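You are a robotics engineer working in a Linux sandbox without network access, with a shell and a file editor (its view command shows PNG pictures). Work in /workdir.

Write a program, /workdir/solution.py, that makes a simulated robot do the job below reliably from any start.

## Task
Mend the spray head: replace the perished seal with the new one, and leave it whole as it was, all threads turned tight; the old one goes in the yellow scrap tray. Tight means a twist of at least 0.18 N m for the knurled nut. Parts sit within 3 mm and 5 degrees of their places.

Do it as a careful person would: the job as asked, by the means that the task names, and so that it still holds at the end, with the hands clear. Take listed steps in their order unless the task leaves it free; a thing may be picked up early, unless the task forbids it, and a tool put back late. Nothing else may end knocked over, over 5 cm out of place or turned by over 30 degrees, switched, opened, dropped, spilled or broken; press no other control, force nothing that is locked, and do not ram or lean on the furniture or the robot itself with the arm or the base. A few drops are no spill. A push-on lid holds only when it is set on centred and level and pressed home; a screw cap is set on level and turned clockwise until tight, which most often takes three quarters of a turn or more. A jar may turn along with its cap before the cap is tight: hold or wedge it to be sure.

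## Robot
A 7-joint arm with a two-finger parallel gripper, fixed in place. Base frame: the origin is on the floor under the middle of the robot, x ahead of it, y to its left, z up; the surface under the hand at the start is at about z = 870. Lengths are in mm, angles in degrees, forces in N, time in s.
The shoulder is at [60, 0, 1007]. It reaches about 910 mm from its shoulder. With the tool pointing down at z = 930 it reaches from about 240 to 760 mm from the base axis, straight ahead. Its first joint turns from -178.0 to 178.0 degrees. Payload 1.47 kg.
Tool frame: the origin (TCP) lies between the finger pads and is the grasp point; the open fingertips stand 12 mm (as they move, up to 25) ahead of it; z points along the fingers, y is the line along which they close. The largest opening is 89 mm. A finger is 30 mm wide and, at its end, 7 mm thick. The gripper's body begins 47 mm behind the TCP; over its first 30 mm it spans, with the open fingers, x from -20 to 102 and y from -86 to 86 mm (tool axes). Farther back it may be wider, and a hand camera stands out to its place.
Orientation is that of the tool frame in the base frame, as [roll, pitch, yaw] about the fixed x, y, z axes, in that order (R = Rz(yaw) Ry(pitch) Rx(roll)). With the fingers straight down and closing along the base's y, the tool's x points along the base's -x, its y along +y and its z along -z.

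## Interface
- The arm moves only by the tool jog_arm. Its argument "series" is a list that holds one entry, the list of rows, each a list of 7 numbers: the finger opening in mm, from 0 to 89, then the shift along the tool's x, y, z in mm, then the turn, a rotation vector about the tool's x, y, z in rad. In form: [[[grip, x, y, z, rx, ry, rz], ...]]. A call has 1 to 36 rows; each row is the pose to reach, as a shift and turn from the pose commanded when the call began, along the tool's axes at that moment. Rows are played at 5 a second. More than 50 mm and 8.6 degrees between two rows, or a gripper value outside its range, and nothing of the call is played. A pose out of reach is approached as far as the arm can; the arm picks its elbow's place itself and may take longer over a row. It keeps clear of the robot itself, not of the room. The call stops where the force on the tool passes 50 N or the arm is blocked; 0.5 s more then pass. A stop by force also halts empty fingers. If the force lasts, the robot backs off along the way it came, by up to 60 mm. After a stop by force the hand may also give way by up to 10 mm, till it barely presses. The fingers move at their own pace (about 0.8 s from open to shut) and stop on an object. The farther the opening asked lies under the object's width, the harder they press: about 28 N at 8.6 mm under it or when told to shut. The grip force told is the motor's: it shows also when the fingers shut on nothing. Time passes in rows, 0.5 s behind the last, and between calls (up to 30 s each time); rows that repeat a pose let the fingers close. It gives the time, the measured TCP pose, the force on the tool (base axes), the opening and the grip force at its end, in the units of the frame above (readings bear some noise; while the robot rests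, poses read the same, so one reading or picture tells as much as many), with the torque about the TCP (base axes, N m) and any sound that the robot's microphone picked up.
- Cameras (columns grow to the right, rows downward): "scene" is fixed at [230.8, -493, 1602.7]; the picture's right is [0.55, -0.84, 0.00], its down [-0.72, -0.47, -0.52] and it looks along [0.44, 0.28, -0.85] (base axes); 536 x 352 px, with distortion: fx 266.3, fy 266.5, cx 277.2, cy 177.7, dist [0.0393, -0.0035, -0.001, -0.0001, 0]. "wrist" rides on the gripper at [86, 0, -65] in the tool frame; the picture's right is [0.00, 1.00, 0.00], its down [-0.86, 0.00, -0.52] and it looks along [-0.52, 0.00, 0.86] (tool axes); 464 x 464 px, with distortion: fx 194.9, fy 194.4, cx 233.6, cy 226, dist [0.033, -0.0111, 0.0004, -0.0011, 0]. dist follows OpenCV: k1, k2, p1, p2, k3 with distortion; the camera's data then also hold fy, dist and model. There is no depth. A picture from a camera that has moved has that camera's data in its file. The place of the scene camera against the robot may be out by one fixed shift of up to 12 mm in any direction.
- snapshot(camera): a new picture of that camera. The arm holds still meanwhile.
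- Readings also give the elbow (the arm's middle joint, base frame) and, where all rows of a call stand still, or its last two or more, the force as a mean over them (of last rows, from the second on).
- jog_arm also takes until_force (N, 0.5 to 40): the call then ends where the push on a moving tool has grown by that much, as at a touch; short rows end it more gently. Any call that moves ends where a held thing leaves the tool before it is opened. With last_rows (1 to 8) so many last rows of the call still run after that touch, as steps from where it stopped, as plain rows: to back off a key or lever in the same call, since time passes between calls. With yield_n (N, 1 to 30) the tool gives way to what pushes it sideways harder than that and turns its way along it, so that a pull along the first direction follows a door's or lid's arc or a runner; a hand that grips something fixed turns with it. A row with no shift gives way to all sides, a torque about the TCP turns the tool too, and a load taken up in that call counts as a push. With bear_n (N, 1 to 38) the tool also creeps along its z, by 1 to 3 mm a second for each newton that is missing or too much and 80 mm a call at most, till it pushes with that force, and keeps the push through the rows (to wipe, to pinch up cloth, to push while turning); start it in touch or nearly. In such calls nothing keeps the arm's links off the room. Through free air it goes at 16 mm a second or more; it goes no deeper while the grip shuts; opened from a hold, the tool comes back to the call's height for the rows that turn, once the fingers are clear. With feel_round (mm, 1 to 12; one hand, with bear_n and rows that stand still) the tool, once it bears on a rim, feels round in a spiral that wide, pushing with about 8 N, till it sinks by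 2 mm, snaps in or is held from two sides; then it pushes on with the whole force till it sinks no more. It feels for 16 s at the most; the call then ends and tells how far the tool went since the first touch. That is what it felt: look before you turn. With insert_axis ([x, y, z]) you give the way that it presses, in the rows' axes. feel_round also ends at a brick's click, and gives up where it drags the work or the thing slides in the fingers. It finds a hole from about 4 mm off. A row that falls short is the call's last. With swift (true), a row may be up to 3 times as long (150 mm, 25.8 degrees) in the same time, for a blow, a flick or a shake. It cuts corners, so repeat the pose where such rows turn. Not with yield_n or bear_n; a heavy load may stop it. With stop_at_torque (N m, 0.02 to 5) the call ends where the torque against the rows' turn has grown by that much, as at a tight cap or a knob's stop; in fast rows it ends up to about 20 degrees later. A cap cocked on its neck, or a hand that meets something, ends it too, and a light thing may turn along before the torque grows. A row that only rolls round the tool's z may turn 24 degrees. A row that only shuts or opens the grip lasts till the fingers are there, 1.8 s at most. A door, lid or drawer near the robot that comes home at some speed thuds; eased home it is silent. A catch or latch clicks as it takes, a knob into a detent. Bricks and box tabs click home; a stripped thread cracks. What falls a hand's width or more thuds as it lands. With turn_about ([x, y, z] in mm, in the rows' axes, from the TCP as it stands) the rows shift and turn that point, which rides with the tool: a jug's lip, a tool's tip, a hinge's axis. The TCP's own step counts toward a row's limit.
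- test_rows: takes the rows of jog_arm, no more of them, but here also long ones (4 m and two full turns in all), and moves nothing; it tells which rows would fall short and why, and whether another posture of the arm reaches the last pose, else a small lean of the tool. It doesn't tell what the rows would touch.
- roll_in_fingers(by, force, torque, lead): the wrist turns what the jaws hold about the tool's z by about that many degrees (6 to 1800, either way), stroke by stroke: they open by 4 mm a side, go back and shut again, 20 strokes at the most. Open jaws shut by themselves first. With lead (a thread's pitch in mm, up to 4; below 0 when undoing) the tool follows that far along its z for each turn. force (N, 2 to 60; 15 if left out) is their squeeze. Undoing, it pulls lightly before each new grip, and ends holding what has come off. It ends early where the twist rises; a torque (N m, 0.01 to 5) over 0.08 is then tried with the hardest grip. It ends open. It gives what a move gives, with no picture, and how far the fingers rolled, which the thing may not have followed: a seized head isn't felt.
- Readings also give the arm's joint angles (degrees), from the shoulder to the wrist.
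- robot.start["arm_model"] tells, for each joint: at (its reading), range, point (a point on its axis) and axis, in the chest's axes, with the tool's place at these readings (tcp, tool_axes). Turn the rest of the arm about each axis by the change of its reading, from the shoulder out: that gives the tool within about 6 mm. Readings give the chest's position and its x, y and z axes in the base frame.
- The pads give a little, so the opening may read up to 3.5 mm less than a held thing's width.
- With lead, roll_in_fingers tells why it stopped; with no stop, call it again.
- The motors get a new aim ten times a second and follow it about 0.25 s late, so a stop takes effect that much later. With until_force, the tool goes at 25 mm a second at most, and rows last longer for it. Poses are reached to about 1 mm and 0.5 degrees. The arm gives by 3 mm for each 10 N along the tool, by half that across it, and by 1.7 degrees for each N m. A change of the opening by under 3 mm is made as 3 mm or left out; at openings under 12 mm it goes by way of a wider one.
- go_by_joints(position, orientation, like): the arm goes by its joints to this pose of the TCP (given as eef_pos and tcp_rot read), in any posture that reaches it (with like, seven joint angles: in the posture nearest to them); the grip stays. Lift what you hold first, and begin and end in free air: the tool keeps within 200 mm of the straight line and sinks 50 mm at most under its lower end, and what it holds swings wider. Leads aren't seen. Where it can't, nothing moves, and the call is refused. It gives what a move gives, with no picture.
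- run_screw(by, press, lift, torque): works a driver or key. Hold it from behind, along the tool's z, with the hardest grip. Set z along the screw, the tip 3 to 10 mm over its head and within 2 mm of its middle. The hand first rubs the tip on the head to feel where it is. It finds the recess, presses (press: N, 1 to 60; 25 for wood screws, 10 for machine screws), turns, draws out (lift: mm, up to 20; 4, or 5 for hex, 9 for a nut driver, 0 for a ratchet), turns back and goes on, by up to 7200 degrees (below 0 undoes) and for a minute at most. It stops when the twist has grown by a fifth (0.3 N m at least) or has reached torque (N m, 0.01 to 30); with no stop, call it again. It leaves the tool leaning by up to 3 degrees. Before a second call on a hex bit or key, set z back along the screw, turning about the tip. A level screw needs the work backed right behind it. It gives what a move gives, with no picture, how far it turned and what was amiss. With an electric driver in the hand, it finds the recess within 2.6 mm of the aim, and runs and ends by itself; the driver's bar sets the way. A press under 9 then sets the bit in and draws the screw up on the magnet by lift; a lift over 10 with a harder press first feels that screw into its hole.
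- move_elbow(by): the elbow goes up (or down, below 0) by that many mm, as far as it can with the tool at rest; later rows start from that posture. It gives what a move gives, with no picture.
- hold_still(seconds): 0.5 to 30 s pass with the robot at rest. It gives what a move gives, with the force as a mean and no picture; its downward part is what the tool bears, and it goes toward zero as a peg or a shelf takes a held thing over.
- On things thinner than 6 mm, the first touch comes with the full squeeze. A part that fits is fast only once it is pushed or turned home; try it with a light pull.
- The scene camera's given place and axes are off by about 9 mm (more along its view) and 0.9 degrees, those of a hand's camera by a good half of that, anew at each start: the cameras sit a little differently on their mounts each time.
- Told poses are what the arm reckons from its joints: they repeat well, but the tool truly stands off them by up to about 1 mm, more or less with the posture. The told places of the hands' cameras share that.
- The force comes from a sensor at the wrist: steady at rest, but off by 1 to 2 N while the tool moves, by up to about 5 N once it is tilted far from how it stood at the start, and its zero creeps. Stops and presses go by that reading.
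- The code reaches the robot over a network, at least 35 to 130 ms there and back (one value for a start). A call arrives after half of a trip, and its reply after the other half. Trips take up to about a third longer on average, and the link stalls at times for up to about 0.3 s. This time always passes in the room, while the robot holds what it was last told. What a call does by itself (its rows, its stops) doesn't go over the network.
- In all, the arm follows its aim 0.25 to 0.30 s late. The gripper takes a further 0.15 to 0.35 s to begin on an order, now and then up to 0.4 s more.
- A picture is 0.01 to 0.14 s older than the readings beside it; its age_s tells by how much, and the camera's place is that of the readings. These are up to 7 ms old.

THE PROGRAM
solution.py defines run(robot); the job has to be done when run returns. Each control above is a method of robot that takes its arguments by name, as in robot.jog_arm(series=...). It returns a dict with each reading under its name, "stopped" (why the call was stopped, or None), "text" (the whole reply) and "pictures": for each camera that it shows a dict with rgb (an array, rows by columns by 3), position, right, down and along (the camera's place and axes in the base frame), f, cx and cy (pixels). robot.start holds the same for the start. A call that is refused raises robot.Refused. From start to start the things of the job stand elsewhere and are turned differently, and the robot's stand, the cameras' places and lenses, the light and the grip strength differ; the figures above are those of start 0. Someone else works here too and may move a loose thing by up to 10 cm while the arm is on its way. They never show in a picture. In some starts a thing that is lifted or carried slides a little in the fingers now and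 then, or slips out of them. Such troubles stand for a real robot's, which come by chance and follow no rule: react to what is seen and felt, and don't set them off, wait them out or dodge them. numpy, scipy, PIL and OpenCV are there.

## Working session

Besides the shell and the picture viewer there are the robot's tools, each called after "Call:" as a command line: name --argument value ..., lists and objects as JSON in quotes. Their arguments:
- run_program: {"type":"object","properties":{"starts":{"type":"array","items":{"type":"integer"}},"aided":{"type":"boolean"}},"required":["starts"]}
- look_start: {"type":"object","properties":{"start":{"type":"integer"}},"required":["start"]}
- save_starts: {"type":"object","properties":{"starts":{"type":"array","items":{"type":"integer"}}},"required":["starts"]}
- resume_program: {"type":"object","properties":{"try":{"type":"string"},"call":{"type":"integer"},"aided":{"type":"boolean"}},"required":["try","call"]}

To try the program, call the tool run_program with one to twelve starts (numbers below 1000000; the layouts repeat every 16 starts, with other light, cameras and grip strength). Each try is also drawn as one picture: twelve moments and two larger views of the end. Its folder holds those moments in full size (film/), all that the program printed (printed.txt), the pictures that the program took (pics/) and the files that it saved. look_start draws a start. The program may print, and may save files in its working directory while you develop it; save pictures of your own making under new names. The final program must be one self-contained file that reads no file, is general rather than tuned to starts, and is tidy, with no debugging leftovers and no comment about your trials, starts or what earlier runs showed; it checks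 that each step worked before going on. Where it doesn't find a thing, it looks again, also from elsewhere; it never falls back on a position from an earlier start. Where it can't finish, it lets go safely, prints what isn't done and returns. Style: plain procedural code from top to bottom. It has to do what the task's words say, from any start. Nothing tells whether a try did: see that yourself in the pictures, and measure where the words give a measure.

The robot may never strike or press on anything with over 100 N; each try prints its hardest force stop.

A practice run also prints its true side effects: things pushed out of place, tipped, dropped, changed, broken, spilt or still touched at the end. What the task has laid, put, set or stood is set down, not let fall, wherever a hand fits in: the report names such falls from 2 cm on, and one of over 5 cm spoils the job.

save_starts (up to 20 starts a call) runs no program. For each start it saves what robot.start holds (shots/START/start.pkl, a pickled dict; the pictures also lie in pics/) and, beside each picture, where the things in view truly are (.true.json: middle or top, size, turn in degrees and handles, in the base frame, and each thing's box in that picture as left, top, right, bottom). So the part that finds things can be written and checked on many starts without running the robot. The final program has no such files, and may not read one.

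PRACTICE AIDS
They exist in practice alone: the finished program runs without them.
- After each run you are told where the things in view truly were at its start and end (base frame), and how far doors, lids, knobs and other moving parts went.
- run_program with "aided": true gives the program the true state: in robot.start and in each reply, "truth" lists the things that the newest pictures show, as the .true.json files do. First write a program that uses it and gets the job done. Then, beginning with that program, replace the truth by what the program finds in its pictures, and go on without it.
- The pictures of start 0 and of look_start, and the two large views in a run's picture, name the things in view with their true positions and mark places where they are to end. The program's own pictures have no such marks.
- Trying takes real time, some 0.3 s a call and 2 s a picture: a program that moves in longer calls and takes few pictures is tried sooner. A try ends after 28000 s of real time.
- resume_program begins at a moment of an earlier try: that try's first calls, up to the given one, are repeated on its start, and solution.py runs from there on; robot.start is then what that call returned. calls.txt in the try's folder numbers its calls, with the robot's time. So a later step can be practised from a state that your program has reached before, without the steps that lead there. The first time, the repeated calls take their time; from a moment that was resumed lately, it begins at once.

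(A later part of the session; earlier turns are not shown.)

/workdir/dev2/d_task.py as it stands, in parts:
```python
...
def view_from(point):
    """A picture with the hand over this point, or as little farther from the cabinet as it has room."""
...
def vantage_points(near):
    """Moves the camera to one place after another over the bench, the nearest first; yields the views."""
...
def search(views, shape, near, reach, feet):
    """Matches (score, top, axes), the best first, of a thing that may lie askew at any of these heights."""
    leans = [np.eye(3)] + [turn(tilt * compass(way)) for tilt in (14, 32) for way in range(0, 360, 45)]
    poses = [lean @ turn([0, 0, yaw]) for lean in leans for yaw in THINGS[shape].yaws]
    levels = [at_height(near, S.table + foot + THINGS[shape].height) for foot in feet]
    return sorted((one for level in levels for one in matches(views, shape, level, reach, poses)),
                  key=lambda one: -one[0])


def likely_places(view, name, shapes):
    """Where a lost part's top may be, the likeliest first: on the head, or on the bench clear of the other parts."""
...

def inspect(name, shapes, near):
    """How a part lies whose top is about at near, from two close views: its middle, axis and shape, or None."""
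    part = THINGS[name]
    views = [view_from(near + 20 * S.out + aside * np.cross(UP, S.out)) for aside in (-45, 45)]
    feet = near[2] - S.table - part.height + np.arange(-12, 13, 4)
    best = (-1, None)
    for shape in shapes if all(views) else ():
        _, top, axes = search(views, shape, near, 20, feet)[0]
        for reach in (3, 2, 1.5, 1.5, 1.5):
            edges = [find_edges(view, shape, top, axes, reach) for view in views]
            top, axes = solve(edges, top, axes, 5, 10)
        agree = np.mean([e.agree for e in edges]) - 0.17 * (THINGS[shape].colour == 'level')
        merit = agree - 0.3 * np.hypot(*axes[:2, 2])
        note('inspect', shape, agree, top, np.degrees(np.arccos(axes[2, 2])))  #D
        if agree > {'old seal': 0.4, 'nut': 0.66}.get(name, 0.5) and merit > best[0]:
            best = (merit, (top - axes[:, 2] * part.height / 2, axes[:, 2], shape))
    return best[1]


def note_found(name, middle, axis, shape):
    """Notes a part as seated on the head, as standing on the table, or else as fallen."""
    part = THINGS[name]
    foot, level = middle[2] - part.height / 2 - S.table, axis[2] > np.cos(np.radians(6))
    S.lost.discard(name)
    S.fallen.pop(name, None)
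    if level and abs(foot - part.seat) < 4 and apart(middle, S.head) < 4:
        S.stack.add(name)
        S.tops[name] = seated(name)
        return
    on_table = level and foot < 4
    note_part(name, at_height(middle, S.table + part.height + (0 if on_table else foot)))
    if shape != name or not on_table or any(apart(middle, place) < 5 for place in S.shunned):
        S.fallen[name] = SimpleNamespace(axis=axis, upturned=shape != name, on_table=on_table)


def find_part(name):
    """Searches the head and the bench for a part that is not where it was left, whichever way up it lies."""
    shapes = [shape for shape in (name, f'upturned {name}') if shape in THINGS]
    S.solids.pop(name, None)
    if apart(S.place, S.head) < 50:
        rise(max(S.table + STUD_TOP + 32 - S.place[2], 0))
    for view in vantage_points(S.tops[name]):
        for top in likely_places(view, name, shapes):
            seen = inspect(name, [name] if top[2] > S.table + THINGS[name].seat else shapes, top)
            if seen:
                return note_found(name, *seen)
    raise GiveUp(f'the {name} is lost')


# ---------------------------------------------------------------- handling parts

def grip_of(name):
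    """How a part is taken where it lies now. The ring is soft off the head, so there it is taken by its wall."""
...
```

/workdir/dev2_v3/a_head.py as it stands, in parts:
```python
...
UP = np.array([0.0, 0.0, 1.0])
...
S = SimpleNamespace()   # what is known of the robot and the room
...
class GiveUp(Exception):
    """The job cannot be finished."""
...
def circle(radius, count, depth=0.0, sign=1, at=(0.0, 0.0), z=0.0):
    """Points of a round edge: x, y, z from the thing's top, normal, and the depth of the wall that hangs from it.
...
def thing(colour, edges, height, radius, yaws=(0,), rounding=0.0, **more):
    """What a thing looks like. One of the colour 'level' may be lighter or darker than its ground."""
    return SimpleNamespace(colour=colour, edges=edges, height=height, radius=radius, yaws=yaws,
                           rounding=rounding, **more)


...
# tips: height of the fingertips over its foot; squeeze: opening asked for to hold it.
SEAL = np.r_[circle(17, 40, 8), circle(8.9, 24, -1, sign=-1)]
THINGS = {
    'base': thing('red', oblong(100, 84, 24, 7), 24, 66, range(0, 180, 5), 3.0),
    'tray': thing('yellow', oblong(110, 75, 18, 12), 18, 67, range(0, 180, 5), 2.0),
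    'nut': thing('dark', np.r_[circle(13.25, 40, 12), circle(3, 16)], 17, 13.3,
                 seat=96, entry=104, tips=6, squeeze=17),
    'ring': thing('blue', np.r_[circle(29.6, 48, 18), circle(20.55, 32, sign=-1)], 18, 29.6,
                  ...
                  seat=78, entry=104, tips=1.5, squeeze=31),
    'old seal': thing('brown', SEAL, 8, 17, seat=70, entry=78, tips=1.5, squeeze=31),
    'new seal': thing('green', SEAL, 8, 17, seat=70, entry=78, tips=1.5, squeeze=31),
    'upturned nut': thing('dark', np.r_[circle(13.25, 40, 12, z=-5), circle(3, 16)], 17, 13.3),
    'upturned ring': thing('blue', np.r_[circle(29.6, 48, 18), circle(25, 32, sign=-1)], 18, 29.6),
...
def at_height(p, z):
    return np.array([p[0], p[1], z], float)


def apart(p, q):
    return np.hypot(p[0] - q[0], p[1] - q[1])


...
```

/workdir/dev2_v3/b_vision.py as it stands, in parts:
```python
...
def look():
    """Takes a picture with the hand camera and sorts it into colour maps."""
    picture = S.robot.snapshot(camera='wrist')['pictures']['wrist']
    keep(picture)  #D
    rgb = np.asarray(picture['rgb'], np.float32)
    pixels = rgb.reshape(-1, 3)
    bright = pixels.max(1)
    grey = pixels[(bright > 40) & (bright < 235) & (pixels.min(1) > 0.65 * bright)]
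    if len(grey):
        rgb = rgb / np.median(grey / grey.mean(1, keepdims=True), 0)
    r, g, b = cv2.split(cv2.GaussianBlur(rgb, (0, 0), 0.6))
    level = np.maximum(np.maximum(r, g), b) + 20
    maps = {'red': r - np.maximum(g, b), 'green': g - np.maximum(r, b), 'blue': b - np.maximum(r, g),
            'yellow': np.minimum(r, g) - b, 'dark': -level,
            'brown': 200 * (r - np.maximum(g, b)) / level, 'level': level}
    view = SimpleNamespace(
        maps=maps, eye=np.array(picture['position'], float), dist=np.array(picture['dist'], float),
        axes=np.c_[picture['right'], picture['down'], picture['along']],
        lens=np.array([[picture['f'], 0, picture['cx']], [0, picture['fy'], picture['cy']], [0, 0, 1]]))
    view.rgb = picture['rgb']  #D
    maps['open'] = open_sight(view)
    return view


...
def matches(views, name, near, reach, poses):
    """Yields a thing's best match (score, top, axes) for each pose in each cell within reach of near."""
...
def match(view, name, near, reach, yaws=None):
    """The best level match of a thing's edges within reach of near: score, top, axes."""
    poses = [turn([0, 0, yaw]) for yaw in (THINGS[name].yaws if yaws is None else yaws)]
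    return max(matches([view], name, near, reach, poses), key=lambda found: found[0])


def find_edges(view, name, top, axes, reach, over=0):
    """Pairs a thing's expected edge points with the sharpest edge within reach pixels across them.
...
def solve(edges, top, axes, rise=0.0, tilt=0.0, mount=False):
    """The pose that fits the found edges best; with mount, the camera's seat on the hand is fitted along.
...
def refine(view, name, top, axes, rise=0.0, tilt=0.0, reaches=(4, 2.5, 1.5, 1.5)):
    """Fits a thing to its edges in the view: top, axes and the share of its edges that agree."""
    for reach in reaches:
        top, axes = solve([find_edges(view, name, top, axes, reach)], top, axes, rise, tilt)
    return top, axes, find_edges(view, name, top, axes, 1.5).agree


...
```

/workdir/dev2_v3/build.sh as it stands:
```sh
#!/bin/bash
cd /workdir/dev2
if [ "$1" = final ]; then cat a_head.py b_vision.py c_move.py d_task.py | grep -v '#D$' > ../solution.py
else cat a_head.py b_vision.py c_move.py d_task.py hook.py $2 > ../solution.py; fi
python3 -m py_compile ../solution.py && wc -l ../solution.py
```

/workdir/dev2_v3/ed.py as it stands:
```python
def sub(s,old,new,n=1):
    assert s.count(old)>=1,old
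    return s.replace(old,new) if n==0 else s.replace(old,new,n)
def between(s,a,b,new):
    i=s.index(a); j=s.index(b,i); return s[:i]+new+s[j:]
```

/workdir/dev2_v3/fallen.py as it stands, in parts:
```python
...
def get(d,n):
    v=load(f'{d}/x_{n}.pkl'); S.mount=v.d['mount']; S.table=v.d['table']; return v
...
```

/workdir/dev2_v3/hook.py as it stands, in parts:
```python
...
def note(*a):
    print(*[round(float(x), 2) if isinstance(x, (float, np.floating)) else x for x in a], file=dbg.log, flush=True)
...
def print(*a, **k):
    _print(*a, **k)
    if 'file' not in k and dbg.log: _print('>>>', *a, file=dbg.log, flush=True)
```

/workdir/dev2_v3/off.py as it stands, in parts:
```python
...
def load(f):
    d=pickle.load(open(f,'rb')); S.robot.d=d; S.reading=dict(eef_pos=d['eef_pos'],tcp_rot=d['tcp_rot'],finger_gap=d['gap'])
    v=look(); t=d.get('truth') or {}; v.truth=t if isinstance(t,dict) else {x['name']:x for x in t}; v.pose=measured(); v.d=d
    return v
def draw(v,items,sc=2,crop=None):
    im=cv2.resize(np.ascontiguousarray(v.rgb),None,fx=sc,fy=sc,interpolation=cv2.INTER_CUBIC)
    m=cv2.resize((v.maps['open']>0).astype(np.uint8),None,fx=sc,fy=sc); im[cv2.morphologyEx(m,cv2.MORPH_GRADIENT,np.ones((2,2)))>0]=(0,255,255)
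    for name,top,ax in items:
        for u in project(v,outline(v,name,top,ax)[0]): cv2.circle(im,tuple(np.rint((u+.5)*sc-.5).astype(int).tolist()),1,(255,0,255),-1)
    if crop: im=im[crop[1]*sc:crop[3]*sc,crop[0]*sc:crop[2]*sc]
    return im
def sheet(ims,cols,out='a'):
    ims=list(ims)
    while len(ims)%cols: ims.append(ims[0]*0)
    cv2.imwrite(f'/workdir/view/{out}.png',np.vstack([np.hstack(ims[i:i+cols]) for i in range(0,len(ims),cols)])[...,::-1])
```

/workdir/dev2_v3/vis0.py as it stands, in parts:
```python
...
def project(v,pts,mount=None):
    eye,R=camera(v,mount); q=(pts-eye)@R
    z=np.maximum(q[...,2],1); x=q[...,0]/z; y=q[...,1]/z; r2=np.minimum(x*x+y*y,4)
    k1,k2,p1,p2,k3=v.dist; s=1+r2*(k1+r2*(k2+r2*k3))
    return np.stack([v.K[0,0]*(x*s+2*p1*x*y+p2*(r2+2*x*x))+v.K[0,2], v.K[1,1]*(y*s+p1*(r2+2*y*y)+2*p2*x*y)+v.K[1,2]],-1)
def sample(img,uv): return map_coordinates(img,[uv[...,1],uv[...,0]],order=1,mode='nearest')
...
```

```bash
cd /workdir/dev2; cat > t20.py <<'E'
exec(open('off.py').read())
fs=pickle.load(open('/tmp/seal.pkl','rb'))
def maps(v):
    rgb=np.asarray(v.rgb,np.float32); pixels=rgb.reshape(-1,3); bright=pixels.max(1)
    grey=pixels[(bright>40)&(bright<235)&(pixels.min(1)>0.65*bright)]
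    rgb=rgb/np.median(grey/grey.mean(1,keepdims=True),0)
    r,g,b=cv2.split(cv2.GaussianBlur(rgb,(0,0),0.6)); level=v.maps['level']; tot=r+g+b+10
    a,c=r-g,1.6*(g-b)
    return {'old':v.maps['brown'],
     'dist':-400*np.minimum(np.hypot(r/tot-0.49,b/tot-0.19),0.15),
     'hue':200*np.maximum(np.minimum(a,c)-0.3*abs(a-c),0)/level,
     'hue2':200*np.maximum(np.minimum(a,c)-0.15*abs(a-c),0)/level,
     'min':200*np.maximum(np.minimum(a,c),0)/level*(level<400),
     'lin':200*(a-0.2*c)/level}
import collections
R=collections.defaultdict(list)
for f in fs[::2]:
    S.mount=pickle.load(open(f,'rb'))['mount']; v=load(f)
    t=np.array(v.truth['perished seal']['centre'],float)+[0,0,4]
    where='head' if abs(t[2]-948)<2 else 'tray' if 'scrap tray' in v.truth and apart(t,v.truth['scrap tray']['centre'])<40 and t[2]<893 else 'other'
    for k,m in maps(v).items():
        v.maps['brown']=m
        sc,top,ax=match(v,'old seal',t,15); top,ax,ag=refine(v,'old seal',top,ax,reaches=(2,1.5,1.5))
        far=max(x[0] for x in matches([v],'old seal',at_height(t,886),100,[np.eye(3)]) if np.linalg.norm(project(v,x[1])-project(v,t))>25)
        R[where,k].append((sc,ag,apart(top,t),far))
for k in sorted(R):
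    a=np.array(R[k]); print(k,len(a),'score',np.percentile(a[:,0],[5,50]),'agree',np.percentile(a[:,1],[5,20,50]),'err',np.percentile(a[:,2],[50,95]),'false',np.percentile(a[:,3],[50,95]))
E
time python3 t20.py
```

```text
('head', 'dist') 27 score [0.16 0.57] agree [0.16 0.2  0.59] err [1.58 3.42] false [0.29 0.37]
('head', 'hue') 27 score [0.23 0.6 ] agree [0.24 0.26 0.5 ] err [2.01 4.06] false [0.07 0.24]
('head', 'hue2') 27 score [0.23 0.57] agree [0.24 0.26 0.48] err [2.16 4.71] false [0.08 0.24]
('head', 'lin') 27 score [0.25 0.55] agree [0.16 0.28 0.47] err [ 2.11 14.43] false [0.43 0.48]
('head', 'min') 27 score [0.24 0.54] agree [0.25 0.27 0.46] err [2.52 4.79] false [0.17 0.31]
('head', 'old') 27 score [0.25 0.53] agree [0.23 0.31 0.45] err [2.05 4.72] false [0.44 0.63]
('other', 'dist') 12 score [0.31 0.45] agree [0.18 0.28 0.33] err [2.13 3.03] false [0.25 0.28]
('other', 'hue') 12 score [0.53 0.61] agree [0.37 0.46 0.61] err [1.55 3.01] false [0.2  0.34]
('other', 'hue2') 12 score [0.47 0.54] agree [0.44 0.47 0.6 ] err [1.65 2.91] false [0.23 0.32]
('other', 'lin') 12 score [0.53 0.6 ] agree [0.33 0.43 0.66] err [1.45 3.01] false [0.27 0.41]
('other', 'min') 12 score [0.33 0.43] agree [0.44 0.47 0.56] err [1.65 2.75] false [0.27 0.3 ]
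('other', 'old') 12 score [0.38 0.46] agree [0.41 0.46 0.51] err [1.66 2.87] false [0.3 0.4]
('tray', 'dist') 59 score [0.28 0.48] agree [0.17 0.29 0.37] err [2.51 5.88] false [0.25 0.31]
('tray', 'hue') 59 score [0.43 0.74] agree [0.13 0.18 0.35] err [1.19 2.64] false [0.2  0.28]
('tray', 'hue2') 59 score [0.38 0.71] agree [0.23 0.28 0.51] err [1.19 2.35] false [0.23 0.3 ]
('tray', 'lin') 59 score [0.38 0.73] agree [0.19 0.29 0.46] err [1.18 2.27] false [0.28 0.38]
('tray', 'min') 59 score [0.29 0.55] agree [0.23 0.38 0.55] err [1.24 2.62] false [0.29 0.33]
('tray', 'old') 59 score [0.3  0.56] agree [0.19 0.38 0.55] err [1.24 2.35] false [0.33 0.38]
real	1m27.178s
user	1m21.923s
sys	0m5.361s
```

```bash
cd /workdir/dev2; sed -n '1,14p' t20.py > t21.py; cat >> t21.py <<'E'
R=collections.defaultdict(list)
for f in fs[::2]:
    S.mount=pickle.load(open(f,'rb'))['mount']; v=load(f)
    t=np.array(v.truth['perished seal']['centre'],float)+[0,0,4]
    if np.linalg.norm(t-v.eye)>230 or sample(v,'open',project(v,t+circle(17,24)[:,:3])).mean()<0.6: continue
    where='head' if abs(t[2]-948)<2 else 'tray' if 'scrap tray' in v.truth and apart(t,v.truth['scrap tray']['centre'])<40 and t[2]<893 else 'other'
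    v.maps['brown']=maps(v)['hue2']
    for ro,ri in ((17,8.9),(16.6,9.3),(16.3,9.6),(16,9.9),(16.3,9.0)):
        THINGS['old seal'].edges=np.r_[circle(ro, 40, 8), circle(ri, 24, -1, sign=-1)]
        sc,top,ax=match(v,'old seal',t,15); top,ax,ag=refine(v,'old seal',top,ax,reaches=(2,1.5,1.5))
        R[where,ro,ri].append((sc,ag,apart(top,t)))
for k in sorted(R):
    a=np.array(R[k]); print(k,len(a),'score',np.percentile(a[:,0],[5,50]),'agree',np.percentile(a[:,1],[5,20,50]),'err',np.percentile(a[:,2],[50,95]))
E
python3 t21.py
```

```text
Traceback (most recent call last):
  File "/workdir/dev2/t21.py", line 15, in <module>
    R=collections.defaultdict(list)
      ^^^^^^^^^^^
NameError: name 'collections' is not defined. Did you forget to import 'collections'?
```

```bash
cd /workdir/dev2; sed -i '1a import collections' t21.py; python3 t21.py
```

```text
('head', 16, 9.9) 26 score [0.24 0.49] agree [0.22 0.27 0.43] err [3.44 6.03]
('head', 16.3, 9.0) 26 score [0.23 0.57] agree [0.24 0.27 0.47] err [2.87 5.66]
('head', 16.3, 9.6) 26 score [0.23 0.56] agree [0.24 0.27 0.49] err [2.91 5.66]
('head', 16.6, 9.3) 26 score [0.23 0.57] agree [0.25 0.27 0.48] err [2.51 5.3 ]
('head', 17, 8.9) 26 score [0.23 0.57] agree [0.24 0.25 0.47] err [2.2  4.73]
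('other', 16, 9.9) 9 score [0.43 0.54] agree [0.46 0.52 0.58] err [1.28 1.96]
('other', 16.3, 9.0) 9 score [0.47 0.55] agree [0.44 0.47 0.59] err [1.21 2.16]
('other', 16.3, 9.6) 9 score [0.48 0.54] agree [0.49 0.53 0.63] err [1.25 2.22]
('other', 16.6, 9.3) 9 score [0.49 0.53] agree [0.45 0.53 0.63] err [1.43 2.48]
('other', 17, 8.9) 9 score [0.47 0.53] agree [0.43 0.46 0.56] err [1.4  2.95]
('tray', 16, 9.9) 33 score [0.41 0.7 ] agree [0.3  0.47 0.67] err [1.3  2.35]
('tray', 16.3, 9.0) 33 score [0.41 0.73] agree [0.34 0.64 0.76] err [1.17 2.42]
('tray', 16.3, 9.6) 33 score [0.4  0.73] agree [0.34 0.66 0.8 ] err [1.13 2.11]
('tray', 16.6, 9.3) 33 score [0.38 0.73] agree [0.4  0.72 0.8 ] err [1.21 2.24]
('tray', 17, 8.9) 33 score [0.39 0.71] agree [0.21 0.36 0.52] err [1.19 2.15]
```

```bash
cd /workdir/runs/; n=$(grep -n 'new seal slipped' 031_start209/log.txt | head -1 | cut -d: -f1); sed -n "$((n-5)),$((n+90))p" 031_start209/log.txt | grep -v '^travel\| pic '| /workdir/dev2/lg 130 | tail -42; echo; n=$(grep -n 'old seal slipped' 031_start211/log.txt | head -1 | cut -d: -f1); sed -n "$((n-5)),$((n+75))p" 031_start211/log.txt | grep -v '^travel\| pic '| /workdir/dev2/lg 130
```

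```text
  #222 414.8 1 g45  [305.4, -183.2, 895.9] F [-0.5, -0.1, 0.1] T -0.01 g 44.8 0.1  
  #223 416.0 3 g45  [305.7, -183.6, 927.9] F [-0.4, -0.2, -0.2] T -0.02 g 44.8 0.1  
  #224 417.5 4 g70  [270.6, -146.7, 1031.6] F [-0.8, -0.1, -0.1] T 0.0 g 69.4 0.1  
      TRUE new seal (298.0, -174.0, 874.0, -86.0, 0)
likely [(0.17, array([ 593., -157.,  948.])), (0.74, array([ 299., -175.,  878.])), (0.16, array([ 275., -152.,  886.]))]
  #226 420.2 2 g70  [318.4, -129.5, 1032.6] F [-0.8, 0.1, 0.1] T -0.01 g 69.4 0.1  
  #228 421.6 3 g70  [252.7, -192.7, 1032.1] F [-0.7, -0.2, 0.4] T -0.01 g 69.4 0.0  
inspect new seal 0.94 [ 298.05 -175.25  876.64] 8.91
stance [490.0, 0.0] room 34.56
  #230 423.9 4 g47  [298.6, -176.0, 926.8] F [-0.4, -0.6, -0.2] T -0.01 g 46.7 0.0  
  #231 426.4 9 g47 u4 [298.5, -175.8, 894.8] F [-0.7, -0.3, -0.2] T -0.02 g 46.7 0.1  
  #232 427.6 1 g31  [298.5, -175.8, 895.1] F [-0.5, -0.1, 1.0] T -0.01 g 32.0 3.1  
  #233 429.8 8 g31 u5 [298.9, -176.0, 927.5] F [-0.8, -0.2, -0.2] T -0.02 g 32.0 2.8  
  #234 431.0 2 g31  [300.8, -177.9, 927.7] F [-0.6, 0.2, -0.2] T -0.02 g 32.0 2.6  
  #235 433.2 8 g31 u3 [300.7, -178.0, 898.9] F [-0.6, -0.2, -0.1] T -0.02 g 32.0 2.9  
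  #236 434.9 10 g31 u3 [301.3, -177.9, 897.1] F [-0.7, 0.0, 0.1] T -0.02 g 32.0 3.2 stopped in row 5: the force on the tool change
  #237 436.1 1 g45  [301.3, -177.9, 897.1] F [-0.5, 0.0, -0.2] T -0.02 g 44.8 0.1  
  #238 437.4 3 g45  [300.7, -177.4, 929.4] F [-0.6, 0.1, -0.1] T -0.03 g 44.8 0.1  
  #239 438.9 4 g70  [270.6, -147.4, 1031.7] F [0.0, -0.2, -0.7] T -0.03 g 69.4 0.1  
likely [(0.15, array([ 609., -160.,  948.])), (0.74, array([ 299., -175.,  878.])), (0.17, array([ 281., -153.,  878.]))]
  #241 441.4 2 g70  [316.5, -129.2, 1031.9] F [-0.4, -0.4, -0.2] T 0.0 g 69.4 0.1  
  #243 442.8 3 g70  [252.1, -192.5, 1031.6] F [-0.5, -0.2, -0.1] T -0.01 g 69.4 0.0  
inspect new seal 0.79 [ 297.35 -173.5   880.02] 8.5
stance [490.0, 0.0] room 34.56
  #245 444.9 4 g47  [298.0, -173.8, 927.4] F [-0.7, -0.2, 0.2] T -0.01 g 46.7 0.0  
  #246 447.1 8 g47 u4 [297.7, -173.3, 897.7] F [-0.3, -0.2, -0.2] T -0.02 g 46.7 0.0  
  #247 448.3 1 g31  [297.7, -173.3, 897.7] F [-0.3, -0.2, -0.3] T -0.02 g 32.0 3.1  
  #248 450.4 7 g31 u5 [297.7, -173.6, 928.1] F [-0.5, 0.0, -0.3] T -0.02 g 32.0 2.8  
  #249 451.5 2 g31  [300.7, -177.8, 927.7] F [-0.3, 0.0, -0.2] T -0.02 g 32.0 2.4  
  #250 453.8 8 g31 u3 [300.6, -177.4, 898.2] F [-0.3, 0.4, 0.4] T -0.01 g 32.0 3.3  
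  #251 455.4 10 g31 u3 [300.6, -177.3, 896.8] F [-0.7, 0.0, 0.3] T -0.01 g 32.0 3.1 stopped in row 5: the force on the tool change
  #252 456.9 1 g45  [300.6, -177.3, 896.8] F [-0.5, -0.1, -0.2] T -0.02 g 44.8 0.1  
  #253 458.1 3 g45  [300.4, -177.4, 929.4] F [0.0, -0.4, -0.3] T -0.03 g 44.8 0.2  
  #254 459.5 4 g70  [270.7, -147.7, 1031.9] F [-0.3, 0.0, -0.5] T -0.01 g 69.4 0.1  
likely [(0.16, array([ 593., -156.,  948.])), (0.75, array([ 299., -176.,  878.])), (0.17, array([ 303., -200.,  878.]))]
  #256 462.3 2 g70  [317.7, -129.6, 1032.5] F [-0.5, -0.4, -0.1] T 0.0 g 69.4 0.1  
  #258 463.8 3 g70  [252.8, -194.0, 1031.5] F [-0.7, -0.3, -0.3] T 0.0 g 69.4 0.1  
inspect new seal 0.96 [ 298.6  -175.56  877.84] 8.33
stance [490.0, 0.0] room 34.5
  #260 466.2 4 g47  [298.5, -176.0, 927.5] F [-0.5, -0.3, -0.2] T -0.01 g 46.7 0.1  
  #261 468.4 8 g47 u4 [299.0, -175.8, 895.6] F [-0.3, -0.2, -0.1] T -0.01 g 46.7 0.0  
  #262 469.7 1 g31  [299.0, -175.8, 895.6] F [-0.3, -0.1, -0.1] T -0.02 g 32.0 2.7  

  #150 304.8 1 g31  [509.2, -360.2, 964.8] F [0.2, 0.1, -0.6] T 0.0 g 34.1 6.4  
  #151 307.5 10 g31 u5 [508.2, -359.7, 1006.0] F [0.2, -0.1, -1.1] T -0.01 g 34.1 6.2  
INJECT old seal [ 476.22 -390.85 1005.78]
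  #152 309.2 5 g45  [475.7, -390.3, 1005.9] F [0.2, 0.1, -1.0] T 0.0 g 44.5 0.1  
>>> the old seal slipped out of the fingers; trying again
  #153 310.0 1 g45  [475.8, -390.2, 1005.9] F [0.3, 0.2, -1.0] T 0.0 g 44.5 0.1  
  #154 311.2 2 g70  [447.8, -362.3, 1031.8] F [0.3, -0.2, -0.8] T -0.01 g 69.5 0.0  
      TRUE perished seal (478.0, -389.0, 906.0, 44.0, 180)
likely [(0.39, array([ 509., -340.,  948.])), (0.58, array([ 510., -417.,  896.])), (0.45, array([ 527., -333.,  910.]))]
  #156 314.1 3 g70  [527.7, -371.3, 1031.5] F [0.0, 0.0, -0.9] T 0.0 g 69.5 0.0  
  #158 315.5 3 g70  [464.8, -435.2, 1031.1] F [-0.1, 0.5, -0.7] T -0.01 g 69.5 0.0  
inspect old seal 0.22 [ 491.98 -396.54  911.49] 12.3
  #160 317.5 3 g70  [481.1, -350.9, 1031.6] F [0.0, 0.0, -0.8] T -0.02 g 69.5 0.0  
  #162 318.8 3 g70  [527.2, -293.7, 1032.6] F [0.0, 0.1, -0.8] T -0.01 g 69.5 0.1  
  #164 320.2 3 g70  [463.1, -358.4, 1031.3] F [0.4, -0.1, -0.9] T 0.0 g 69.5 0.1  
inspect old seal 0.25 [ 512.   -328.44  926.88] 12.3
  #166 321.9 2 g70  [430.7, -387.9, 1031.5] F [0.1, -0.1, -0.8] T 0.0 g 69.5 0.0  
likely [(0.35, array([ 490., -365.,  948.])), (0.57, array([ 503., -405.,  910.])), (0.45, array([ 460., -360.,  896.]))]
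  #168 324.8 3 g70  [521.3, -360.1, 1031.6] F [0.2, 0.0, -0.8] T 0.0 g 69.5 0.2  
  #170 326.2 3 g70  [457.0, -423.5, 1030.6] F [0.4, -0.3, -0.8] T 0.01 g 69.5 0.2  
inspect old seal 0.21 [ 483.06 -391.85  925.86] 27.92
  #172 328.3 4 g70  [477.5, -314.0, 1032.0] F [-0.2, -0.1, -0.7] T 0.01 g 69.5 0.0  
  #174 329.7 3 g70  [414.1, -378.2, 1031.9] F [0.4, -0.5, -0.8] T -0.01 g 69.5 0.1  
inspect old seal 0.3 [ 459.74 -357.44  901.78] 26.28
  #176 331.8 4 g70  [507.9, -319.1, 1032.1] F [0.2, -0.2, -0.7] T -0.01 g 69.5 0.0  
  #178 333.1 3 g70  [445.0, -383.2, 1031.9] F [0.2, -0.2, -0.5] T -0.01 g 69.5 0.0  
inspect old seal 0.25 [ 476.98 -380.23  936.48] 11.77
  #180 335.3 4 g70  [521.9, -295.8, 1032.0] F [0.2, -0.2, -0.7] T -0.01 g 69.5 0.1  
likely [(0.35, array([ 489., -354.,  948.])), (0.61, array([ 556., -361.,  910.])), (0.49, array([ 477., -373.,  910.]))]
  #182 337.9 3 g70  [510.9, -379.5, 1031.3] F [0.6, 0.0, -0.8] T -0.01 g 69.5 0.0  
  #184 339.9 2 g70  [494.4, -327.6, 1031.3] F [0.5, -0.1, -0.7] T -0.01 g 69.5 0.1  
  #186 342.1 3 g70  [431.1, -390.5, 1030.7] F [0.1, 0.0, -1.0] T -0.02 g 69.5 0.0  
inspect old seal 0.29 [ 457.78 -357.43  906.1 ] 37.99
  #188 344.9 4 g70  [506.1, -308.5, 1032.0] F [0.2, -0.2, -0.7] T -0.01 g 69.5 0.0  
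  #190 346.3 3 g70  [443.8, -371.6, 1031.7] F [0.3, -0.1, -0.6] T -0.01 g 69.5 0.2  
inspect old seal 0.08 [ 471.76 -373.31  944.85] 14.56
  #192 348.9 3 g70  [359.3, -318.0, 1031.5] F [0.3, -0.3, -0.8] T -0.02 g 69.5 0.0  
likely [(0.26, array([ 502., -340.,  948.])), (0.42, array([ 450., -351.,  910.])), (0.19, array([ 319., -247.,  896.]))]
  #194 352.6 4 g70  [467.5, -305.5, 1032.0] F [0.1, 0.0, -0.7] T -0.01 g 69.5 0.0  
```

```bash
cd /workdir/runs/; n=$(grep -n 'disc slipped' 031_start215/log.txt | head -1 | cut -d: -f1); sed -n "$((n-5)),$((n+200))p" 031_start215/log.txt | grep 'TRUE\|likely\|inspect\| pic'| /workdir/dev2/lg 190 | head -50; cd ../dev2; cat > t22.py <<'E'
exec(open('off.py').read())
r,name=sys.argv[1:3]; ims=[]
for n in sys.argv[3:]:
    S.mount=pickle.load(open(f'/workdir/runs/{r}/x_{n}.pkl','rb'))['mount']
    v=load(f'/workdir/runs/{r}/x_{n}.pkl')
    if name in v.truth: t=np.array(v.truth[name]['centre'],float)
    c=np.clip(project(v,t).astype(int),50,410)
    im=draw(v,[],4,(c[0]-50,c[1]-50,c[0]+50,c[1]+50))
    im=np.clip(255*(im/255.)**0.7,0,255).astype(np.uint8)
    ims.append(cv2.resize(im,(400,400)))
sheet(ims,4)
E
```

```text
#125 pic 18
      TRUE swirl disc (520.0, -253.0, 888.0, 129.0, 123)
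likely [(0.05, array([ 657., -268.,  983.])), (0.3, array([ 330., -172.,  897.])), (0.29, array([ 495., -262.,  879.])), (0.29, array([ 336., -164.,  879.])), (0.29, array([ 505., -237.,  91
#127 pic 19
likely [(0.26, array([ 657., -244.,  957.])), (0.32, array([ 487., -250.,  911.])), (0.32, array([ 506., -235.,  911.])), (0.5, array([ 520., -248.,  897.])), (0.25, array([ 500., -195.,  91
#129 pic 20
#131 pic 21
inspect disc 0.22 [ 502.59 -240.89  885.08] 26.67
inspect upturned disc 0.44 [ 520.16 -252.57  889.79] 45.02
#133 pic 22
likely [(0.35, array([ 659., -233.,  957.])), (0.29, array([ 350., -132.,  911.])), (0.29, array([ 519., -225.,  911.])), (0.31, array([ 508., -233.,  911.])), (0.25, array([ 359., -122.,  9
#135 pic 23
#137 pic 24
inspect disc 0.32 [ 664.15 -228.08  967.28] 21.57
#139 pic 25
likely [(0.29, array([ 660., -243.,  957.])), (0.36, array([ 368., -365.,  887.])), (0.31, array([ 330., -363.,  887.])), (0.33, array([ 489., -206.,  911.])), (0.32, array([ 374., -357.,  8
#141 pic 26
#143 pic 27
inspect disc 0.27 [ 363.17 -357.54  889.45] 13.22
inspect upturned disc 0.22 [ 348.1  -354.38  895.53] 44.84
#145 pic 28
#147 pic 29
inspect disc 0.17 [ 491.13 -191.29  926.11] 35.33
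inspect upturned disc 0.07 [ 503.44 -195.12  909.18] 1.65
#149 pic 30
likely [(0.27, array([ 661., -239.,  957.])), (0.28, array([ 288., -194.,  911.])), (0.28, array([ 277., -183.,  911.])), (0.31, array([ 272., -205.,  887.])), (0.29, array([ 354., -126.,  9
#151 pic 31
likely [(0.33, array([ 662., -243.,  957.])), (0.34, array([ 578., -295.,  897.])), (0.31, array([ 554., -341.,  911.])), (0.45, array([ 522., -251.,  897.])), (0.34, array([ 691., -253.,  8
#153 pic 32
#155 pic 33
inspect disc 0.24 [ 501.96 -240.7   886.4 ] 19.92
inspect upturned disc 0.45 [ 520.23 -252.59  889.48] 45.43
#157 pic 34
#159 pic 35
inspect disc 0.26 [ 678.67 -253.27  892.47] 1.99
inspect upturned disc 0.26 [ 692.02 -253.18  870.84] 22.58
#161 pic 36
#163 pic 37
inspect disc 0.32 [ 578.84 -295.7   894.23] 27.59
inspect upturned disc 0.09 [ 564.41 -296.66  897.26] 6.17
#165 pic 38
likely [(0.12, array([ 657., -269.,  957.])), (0.32, array([ 567., -296.,  911.])), (0.32, array([ 547., -346.,  911.])), (0.21, array([ 569., -270.,  911.])), (0.19, array([ 423., -365.,  9
#167 pic 39
likely [(0.16, array([ 697., -236.,  983.])), (0.3, array([602., -78., 897.])), (0.26, array([609., -85., 911.])), (0.36, array([ 523., -172.,  911.])), (0.32, array([ 529., -181.,  911.]))]
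#169 pic 40
#171 pic 41
inspect disc 0.19 [ 505.66 -187.08  912.88] 39.9
inspect upturned disc 0.32 [ 508.15 -193.18  906.61] 3.65
#173 pic 42
likely [(0.05, array([ 692., -230.,  957.])), (0.31, array([508.,   7., 911.])), (0.3, array([474.,  39., 887.])), (0.25, array([484.,  -1., 911.])), (0.21, array([512.,  31., 879.]))]
```

```bash
cd /workdir/dev2; cat > /tmp/e.py <<'E'
exec(open('ed.py').read())
s=open('b_vision.py').read()
s=sub(s,'''    maps = {'red': r - np.maximum(g, b), 'green': g - np.maximum(r, b), 'blue': b - np.maximum(r, g),
            'yellow': np.minimum(r, g) - b, 'dark': -level,
            'brown': 200 * (r - np.maximum(g, b)) / level, 'level': level}
''','''    reddish, yellowish = r - g, 1.6 * (g - b)
    brown = np.maximum(np.minimum(reddish, yellowish) - 0.15 * abs(reddish - yellowish), 0)
    maps = {'red': r - np.maximum(g, b), 'green': g - np.maximum(r, b), 'blue': b - np.maximum(r, g),
            'yellow': np.minimum(r, g) - b, 'brown': 200 * brown / level, 'dark': -level, 'level': level}
''')
open('b_vision.py','w').write(s)
s=open('a_head.py').read()
s=sub(s,"SEAL = np.r_[circle(17, 40, 8), circle(8.9, 24, -1, sign=-1)]\n","")
s=between(s,"    'old seal': thing(","    'upturned nut'","""    'old seal': thing('brown', np.r_[circle(16.5, 40, 8), circle(9.4, 24, -1, sign=-1)], 8, 17,
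                      seat=70, entry=78, tips=1.5, squeeze=31),
    'new seal': thing('green', np.r_[circle(17, 40, 8), circle(8.9, 24, -1, sign=-1)], 8, 17,
                      seat=70, entry=78, tips=1.5, squeeze=31),
""")
open('a_head.py','w').write(s)
s=open('d_task.py').read()
s=sub(s,"for tilt in (14, 32) for way","for tilt in (14, 32, 54) for way")
s=sub(s,"np.cos(np.radians(6))","np.cos(np.radians(12))")
s=between(s,"def inspect(","def note_found",'''def inspect(name, shapes, near):
    """How a part lies whose top is about at near, from two close views.

    Returns by how much more of its edges agree than is needed to be sure, and its middle, axis and shape.
    """
    part = THINGS[name]
    views = [view_from(near + 20 * S.out + aside * np.cross(UP, S.out)) for aside in (-45, 45)]
    feet = near[2] - S.table - part.height + np.arange(-12, 13, 4)
    found = [(-1, (near, UP, name))]
    for shape in shapes if all(views) else ():
        _, top, axes = search(views, shape, near, 20, feet)[0]
        for reach in (3, 2, 1.5, 1.5, 1.5):
            edges = [find_edges(view, shape, top, axes, reach) for view in views]
            top, axes = solve(edges, top, axes, 5, 10)
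        needed = {'old seal': 0.4, 'nut': 0.66}.get(name, 0.5) + 0.17 * (THINGS[shape].colour == 'level')
        surplus = np.mean([e.agree for e in edges]) - needed
        note('inspect', shape, surplus, top, np.degrees(np.arccos(axes[2, 2])))  #D
        found.append((surplus, (top - axes[:, 2] * part.height / 2, axes[:, 2], shape)))
    return max(found, key=lambda one: one[0] + (one[0] > 0) - 0.3 * np.hypot(*one[1][1][:2]))


''')
s=between(s,"    for view in vantage_points(S.tops[name]):\n        for top in likely","\n\n# ---------------------------------------------------------------- handling",'''    best = (-0.15, None)
    for view in vantage_points(S.tops[name]):
        for top in likely_places(view, name, shapes):
            seen = inspect(name, [name] if top[2] > S.table + THINGS[name].seat else shapes, top)
            best = max(best, seen, key=lambda one: one[0])
            if best[0] > 0:
                return note_found(name, *best[1])
    if best[1] is None:
        raise GiveUp(f'the {name} is lost')
    return note_found(name, *best[1])
''')
open('d_task.py','w').write(s)
E
python3 /tmp/e.py; ./build.sh dev "x_inject.py x_r3.py"; cat fallen.py | head -40; cat t13.py
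```

```text
1549 ../solution.py
exec(open('/workdir/dev2/off.py').read())
import re
TN={'nut':'knurled nut','ring':'guard ring','plate':'spray plate','disc':'swirl disc','old seal':'perished seal','new seal':'new seal'}
def cases():
    out=[]
    for d in sorted(glob.glob('/workdir/runs/023_*')):
        if not d.split('_')[-1].startswith('start'): continue
        for l in open(d+'/log.txt'):
            m=re.match(r'DROP (\w+) .* pic (\d+)',l)
            if m: out.append([d,m.group(1),int(m.group(2))])
            m=re.match(r'ODD (\w+) (\d+)',l)
            if m: out[-1].append(int(m.group(2)))
    return out
def get(d,n):
    v=load(f'{d}/x_{n}.pkl'); S.mount=v.d['mount']; S.table=v.d['table']; return v
if __name__=='__main__':
    ims=[]
    for name in ('nut','disc','plate','ring'):
        row=[]
        for d,n,*pics in cases():
            if n!=name or len(pics)<2: continue
            for p in pics[1:3]:
                v=get(d,p); t=v.truth.get(TN[n])
                if not t: continue
                u=project(v,np.array(t['centre'])).astype(int); r=45 if n in('nut','disc') else 60
                im=cv2.resize(np.pad(v.rgb,((80,80),(80,80),(0,0)))[u[1]+80-r:u[1]+80+r,u[0]+80-r:u[0]+80+r],(180,180),interpolation=cv2.INTER_CUBIC)
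                cv2.putText(im,f"{d.split('start')[1]}/{p} t{t['tilt']}",(2,12),0,.45,(255,0,255),1); row.append(im)
        ims+=(row+[row[0]*0]*8)[:8]
    sheet(ims,8)
exec(open('/workdir/dev2/t12.py').read().rsplit('if __name__',1)[0])
def fitboth(views,shape,top,axes):
    for reach in (3,2,1.5,1.5,1.5):
        edges=[find_edges(v,shape,top,axes,reach) for v in views]
        top,axes=solve(edges,top,axes,5,10)
    return np.mean([e.agree for e in edges]),top,axes
ims=[]
for d,n,*p in cases():
    if len(p)<3: continue
    for pair in ((p[1],p[-1]),(p[0],p[2])):
        vs=[get(d,k) for k in pair]; t=vs[0].truth.get(TN[n]) or vs[1].truth.get(TN[n])
        c=np.array(t['centre']); t0=time.time()
        f=search(vs,n,c+[6,-5,0],20,range(0,40,4))
        s=''
        for shape in (n,'upturned '+n):
            b=next(x for x in f if x[3]==shape); ag,top,ax=fitboth(vs,shape,b[1],b[2])
            s+=f" | {'U' if shape!=n else 'n'} s{b[0]:.2f} a{ag:.2f} {(top-ax[:,2]*THINGS[n].height/2-c).round()} t{tilt(ax)}"
            if (shape!=n)==(t['tilt']>90) and n in('plate','nut') and pair[0]==p[1]:
                u=project(vs[0],top).astype(int); r=45; im=draw(vs[0],[(shape,top,ax)],4)
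                ims.append(cv2.resize(np.pad(im,((400,400),(400,400),(0,0)))[4*(u[1]-r)+400:4*(u[1]+r)+400,4*(u[0]-r)+400:4*(u[0]+r)+400],(360,360)))
        print(d.split('start')[-1],n,'t',t['tilt'],'base',int(np.linalg.norm(vs[0].eye-vs[1].eye)),s,'%.0fs'%(time.time()-t0),flush=True)
sheet(ims,4)
```

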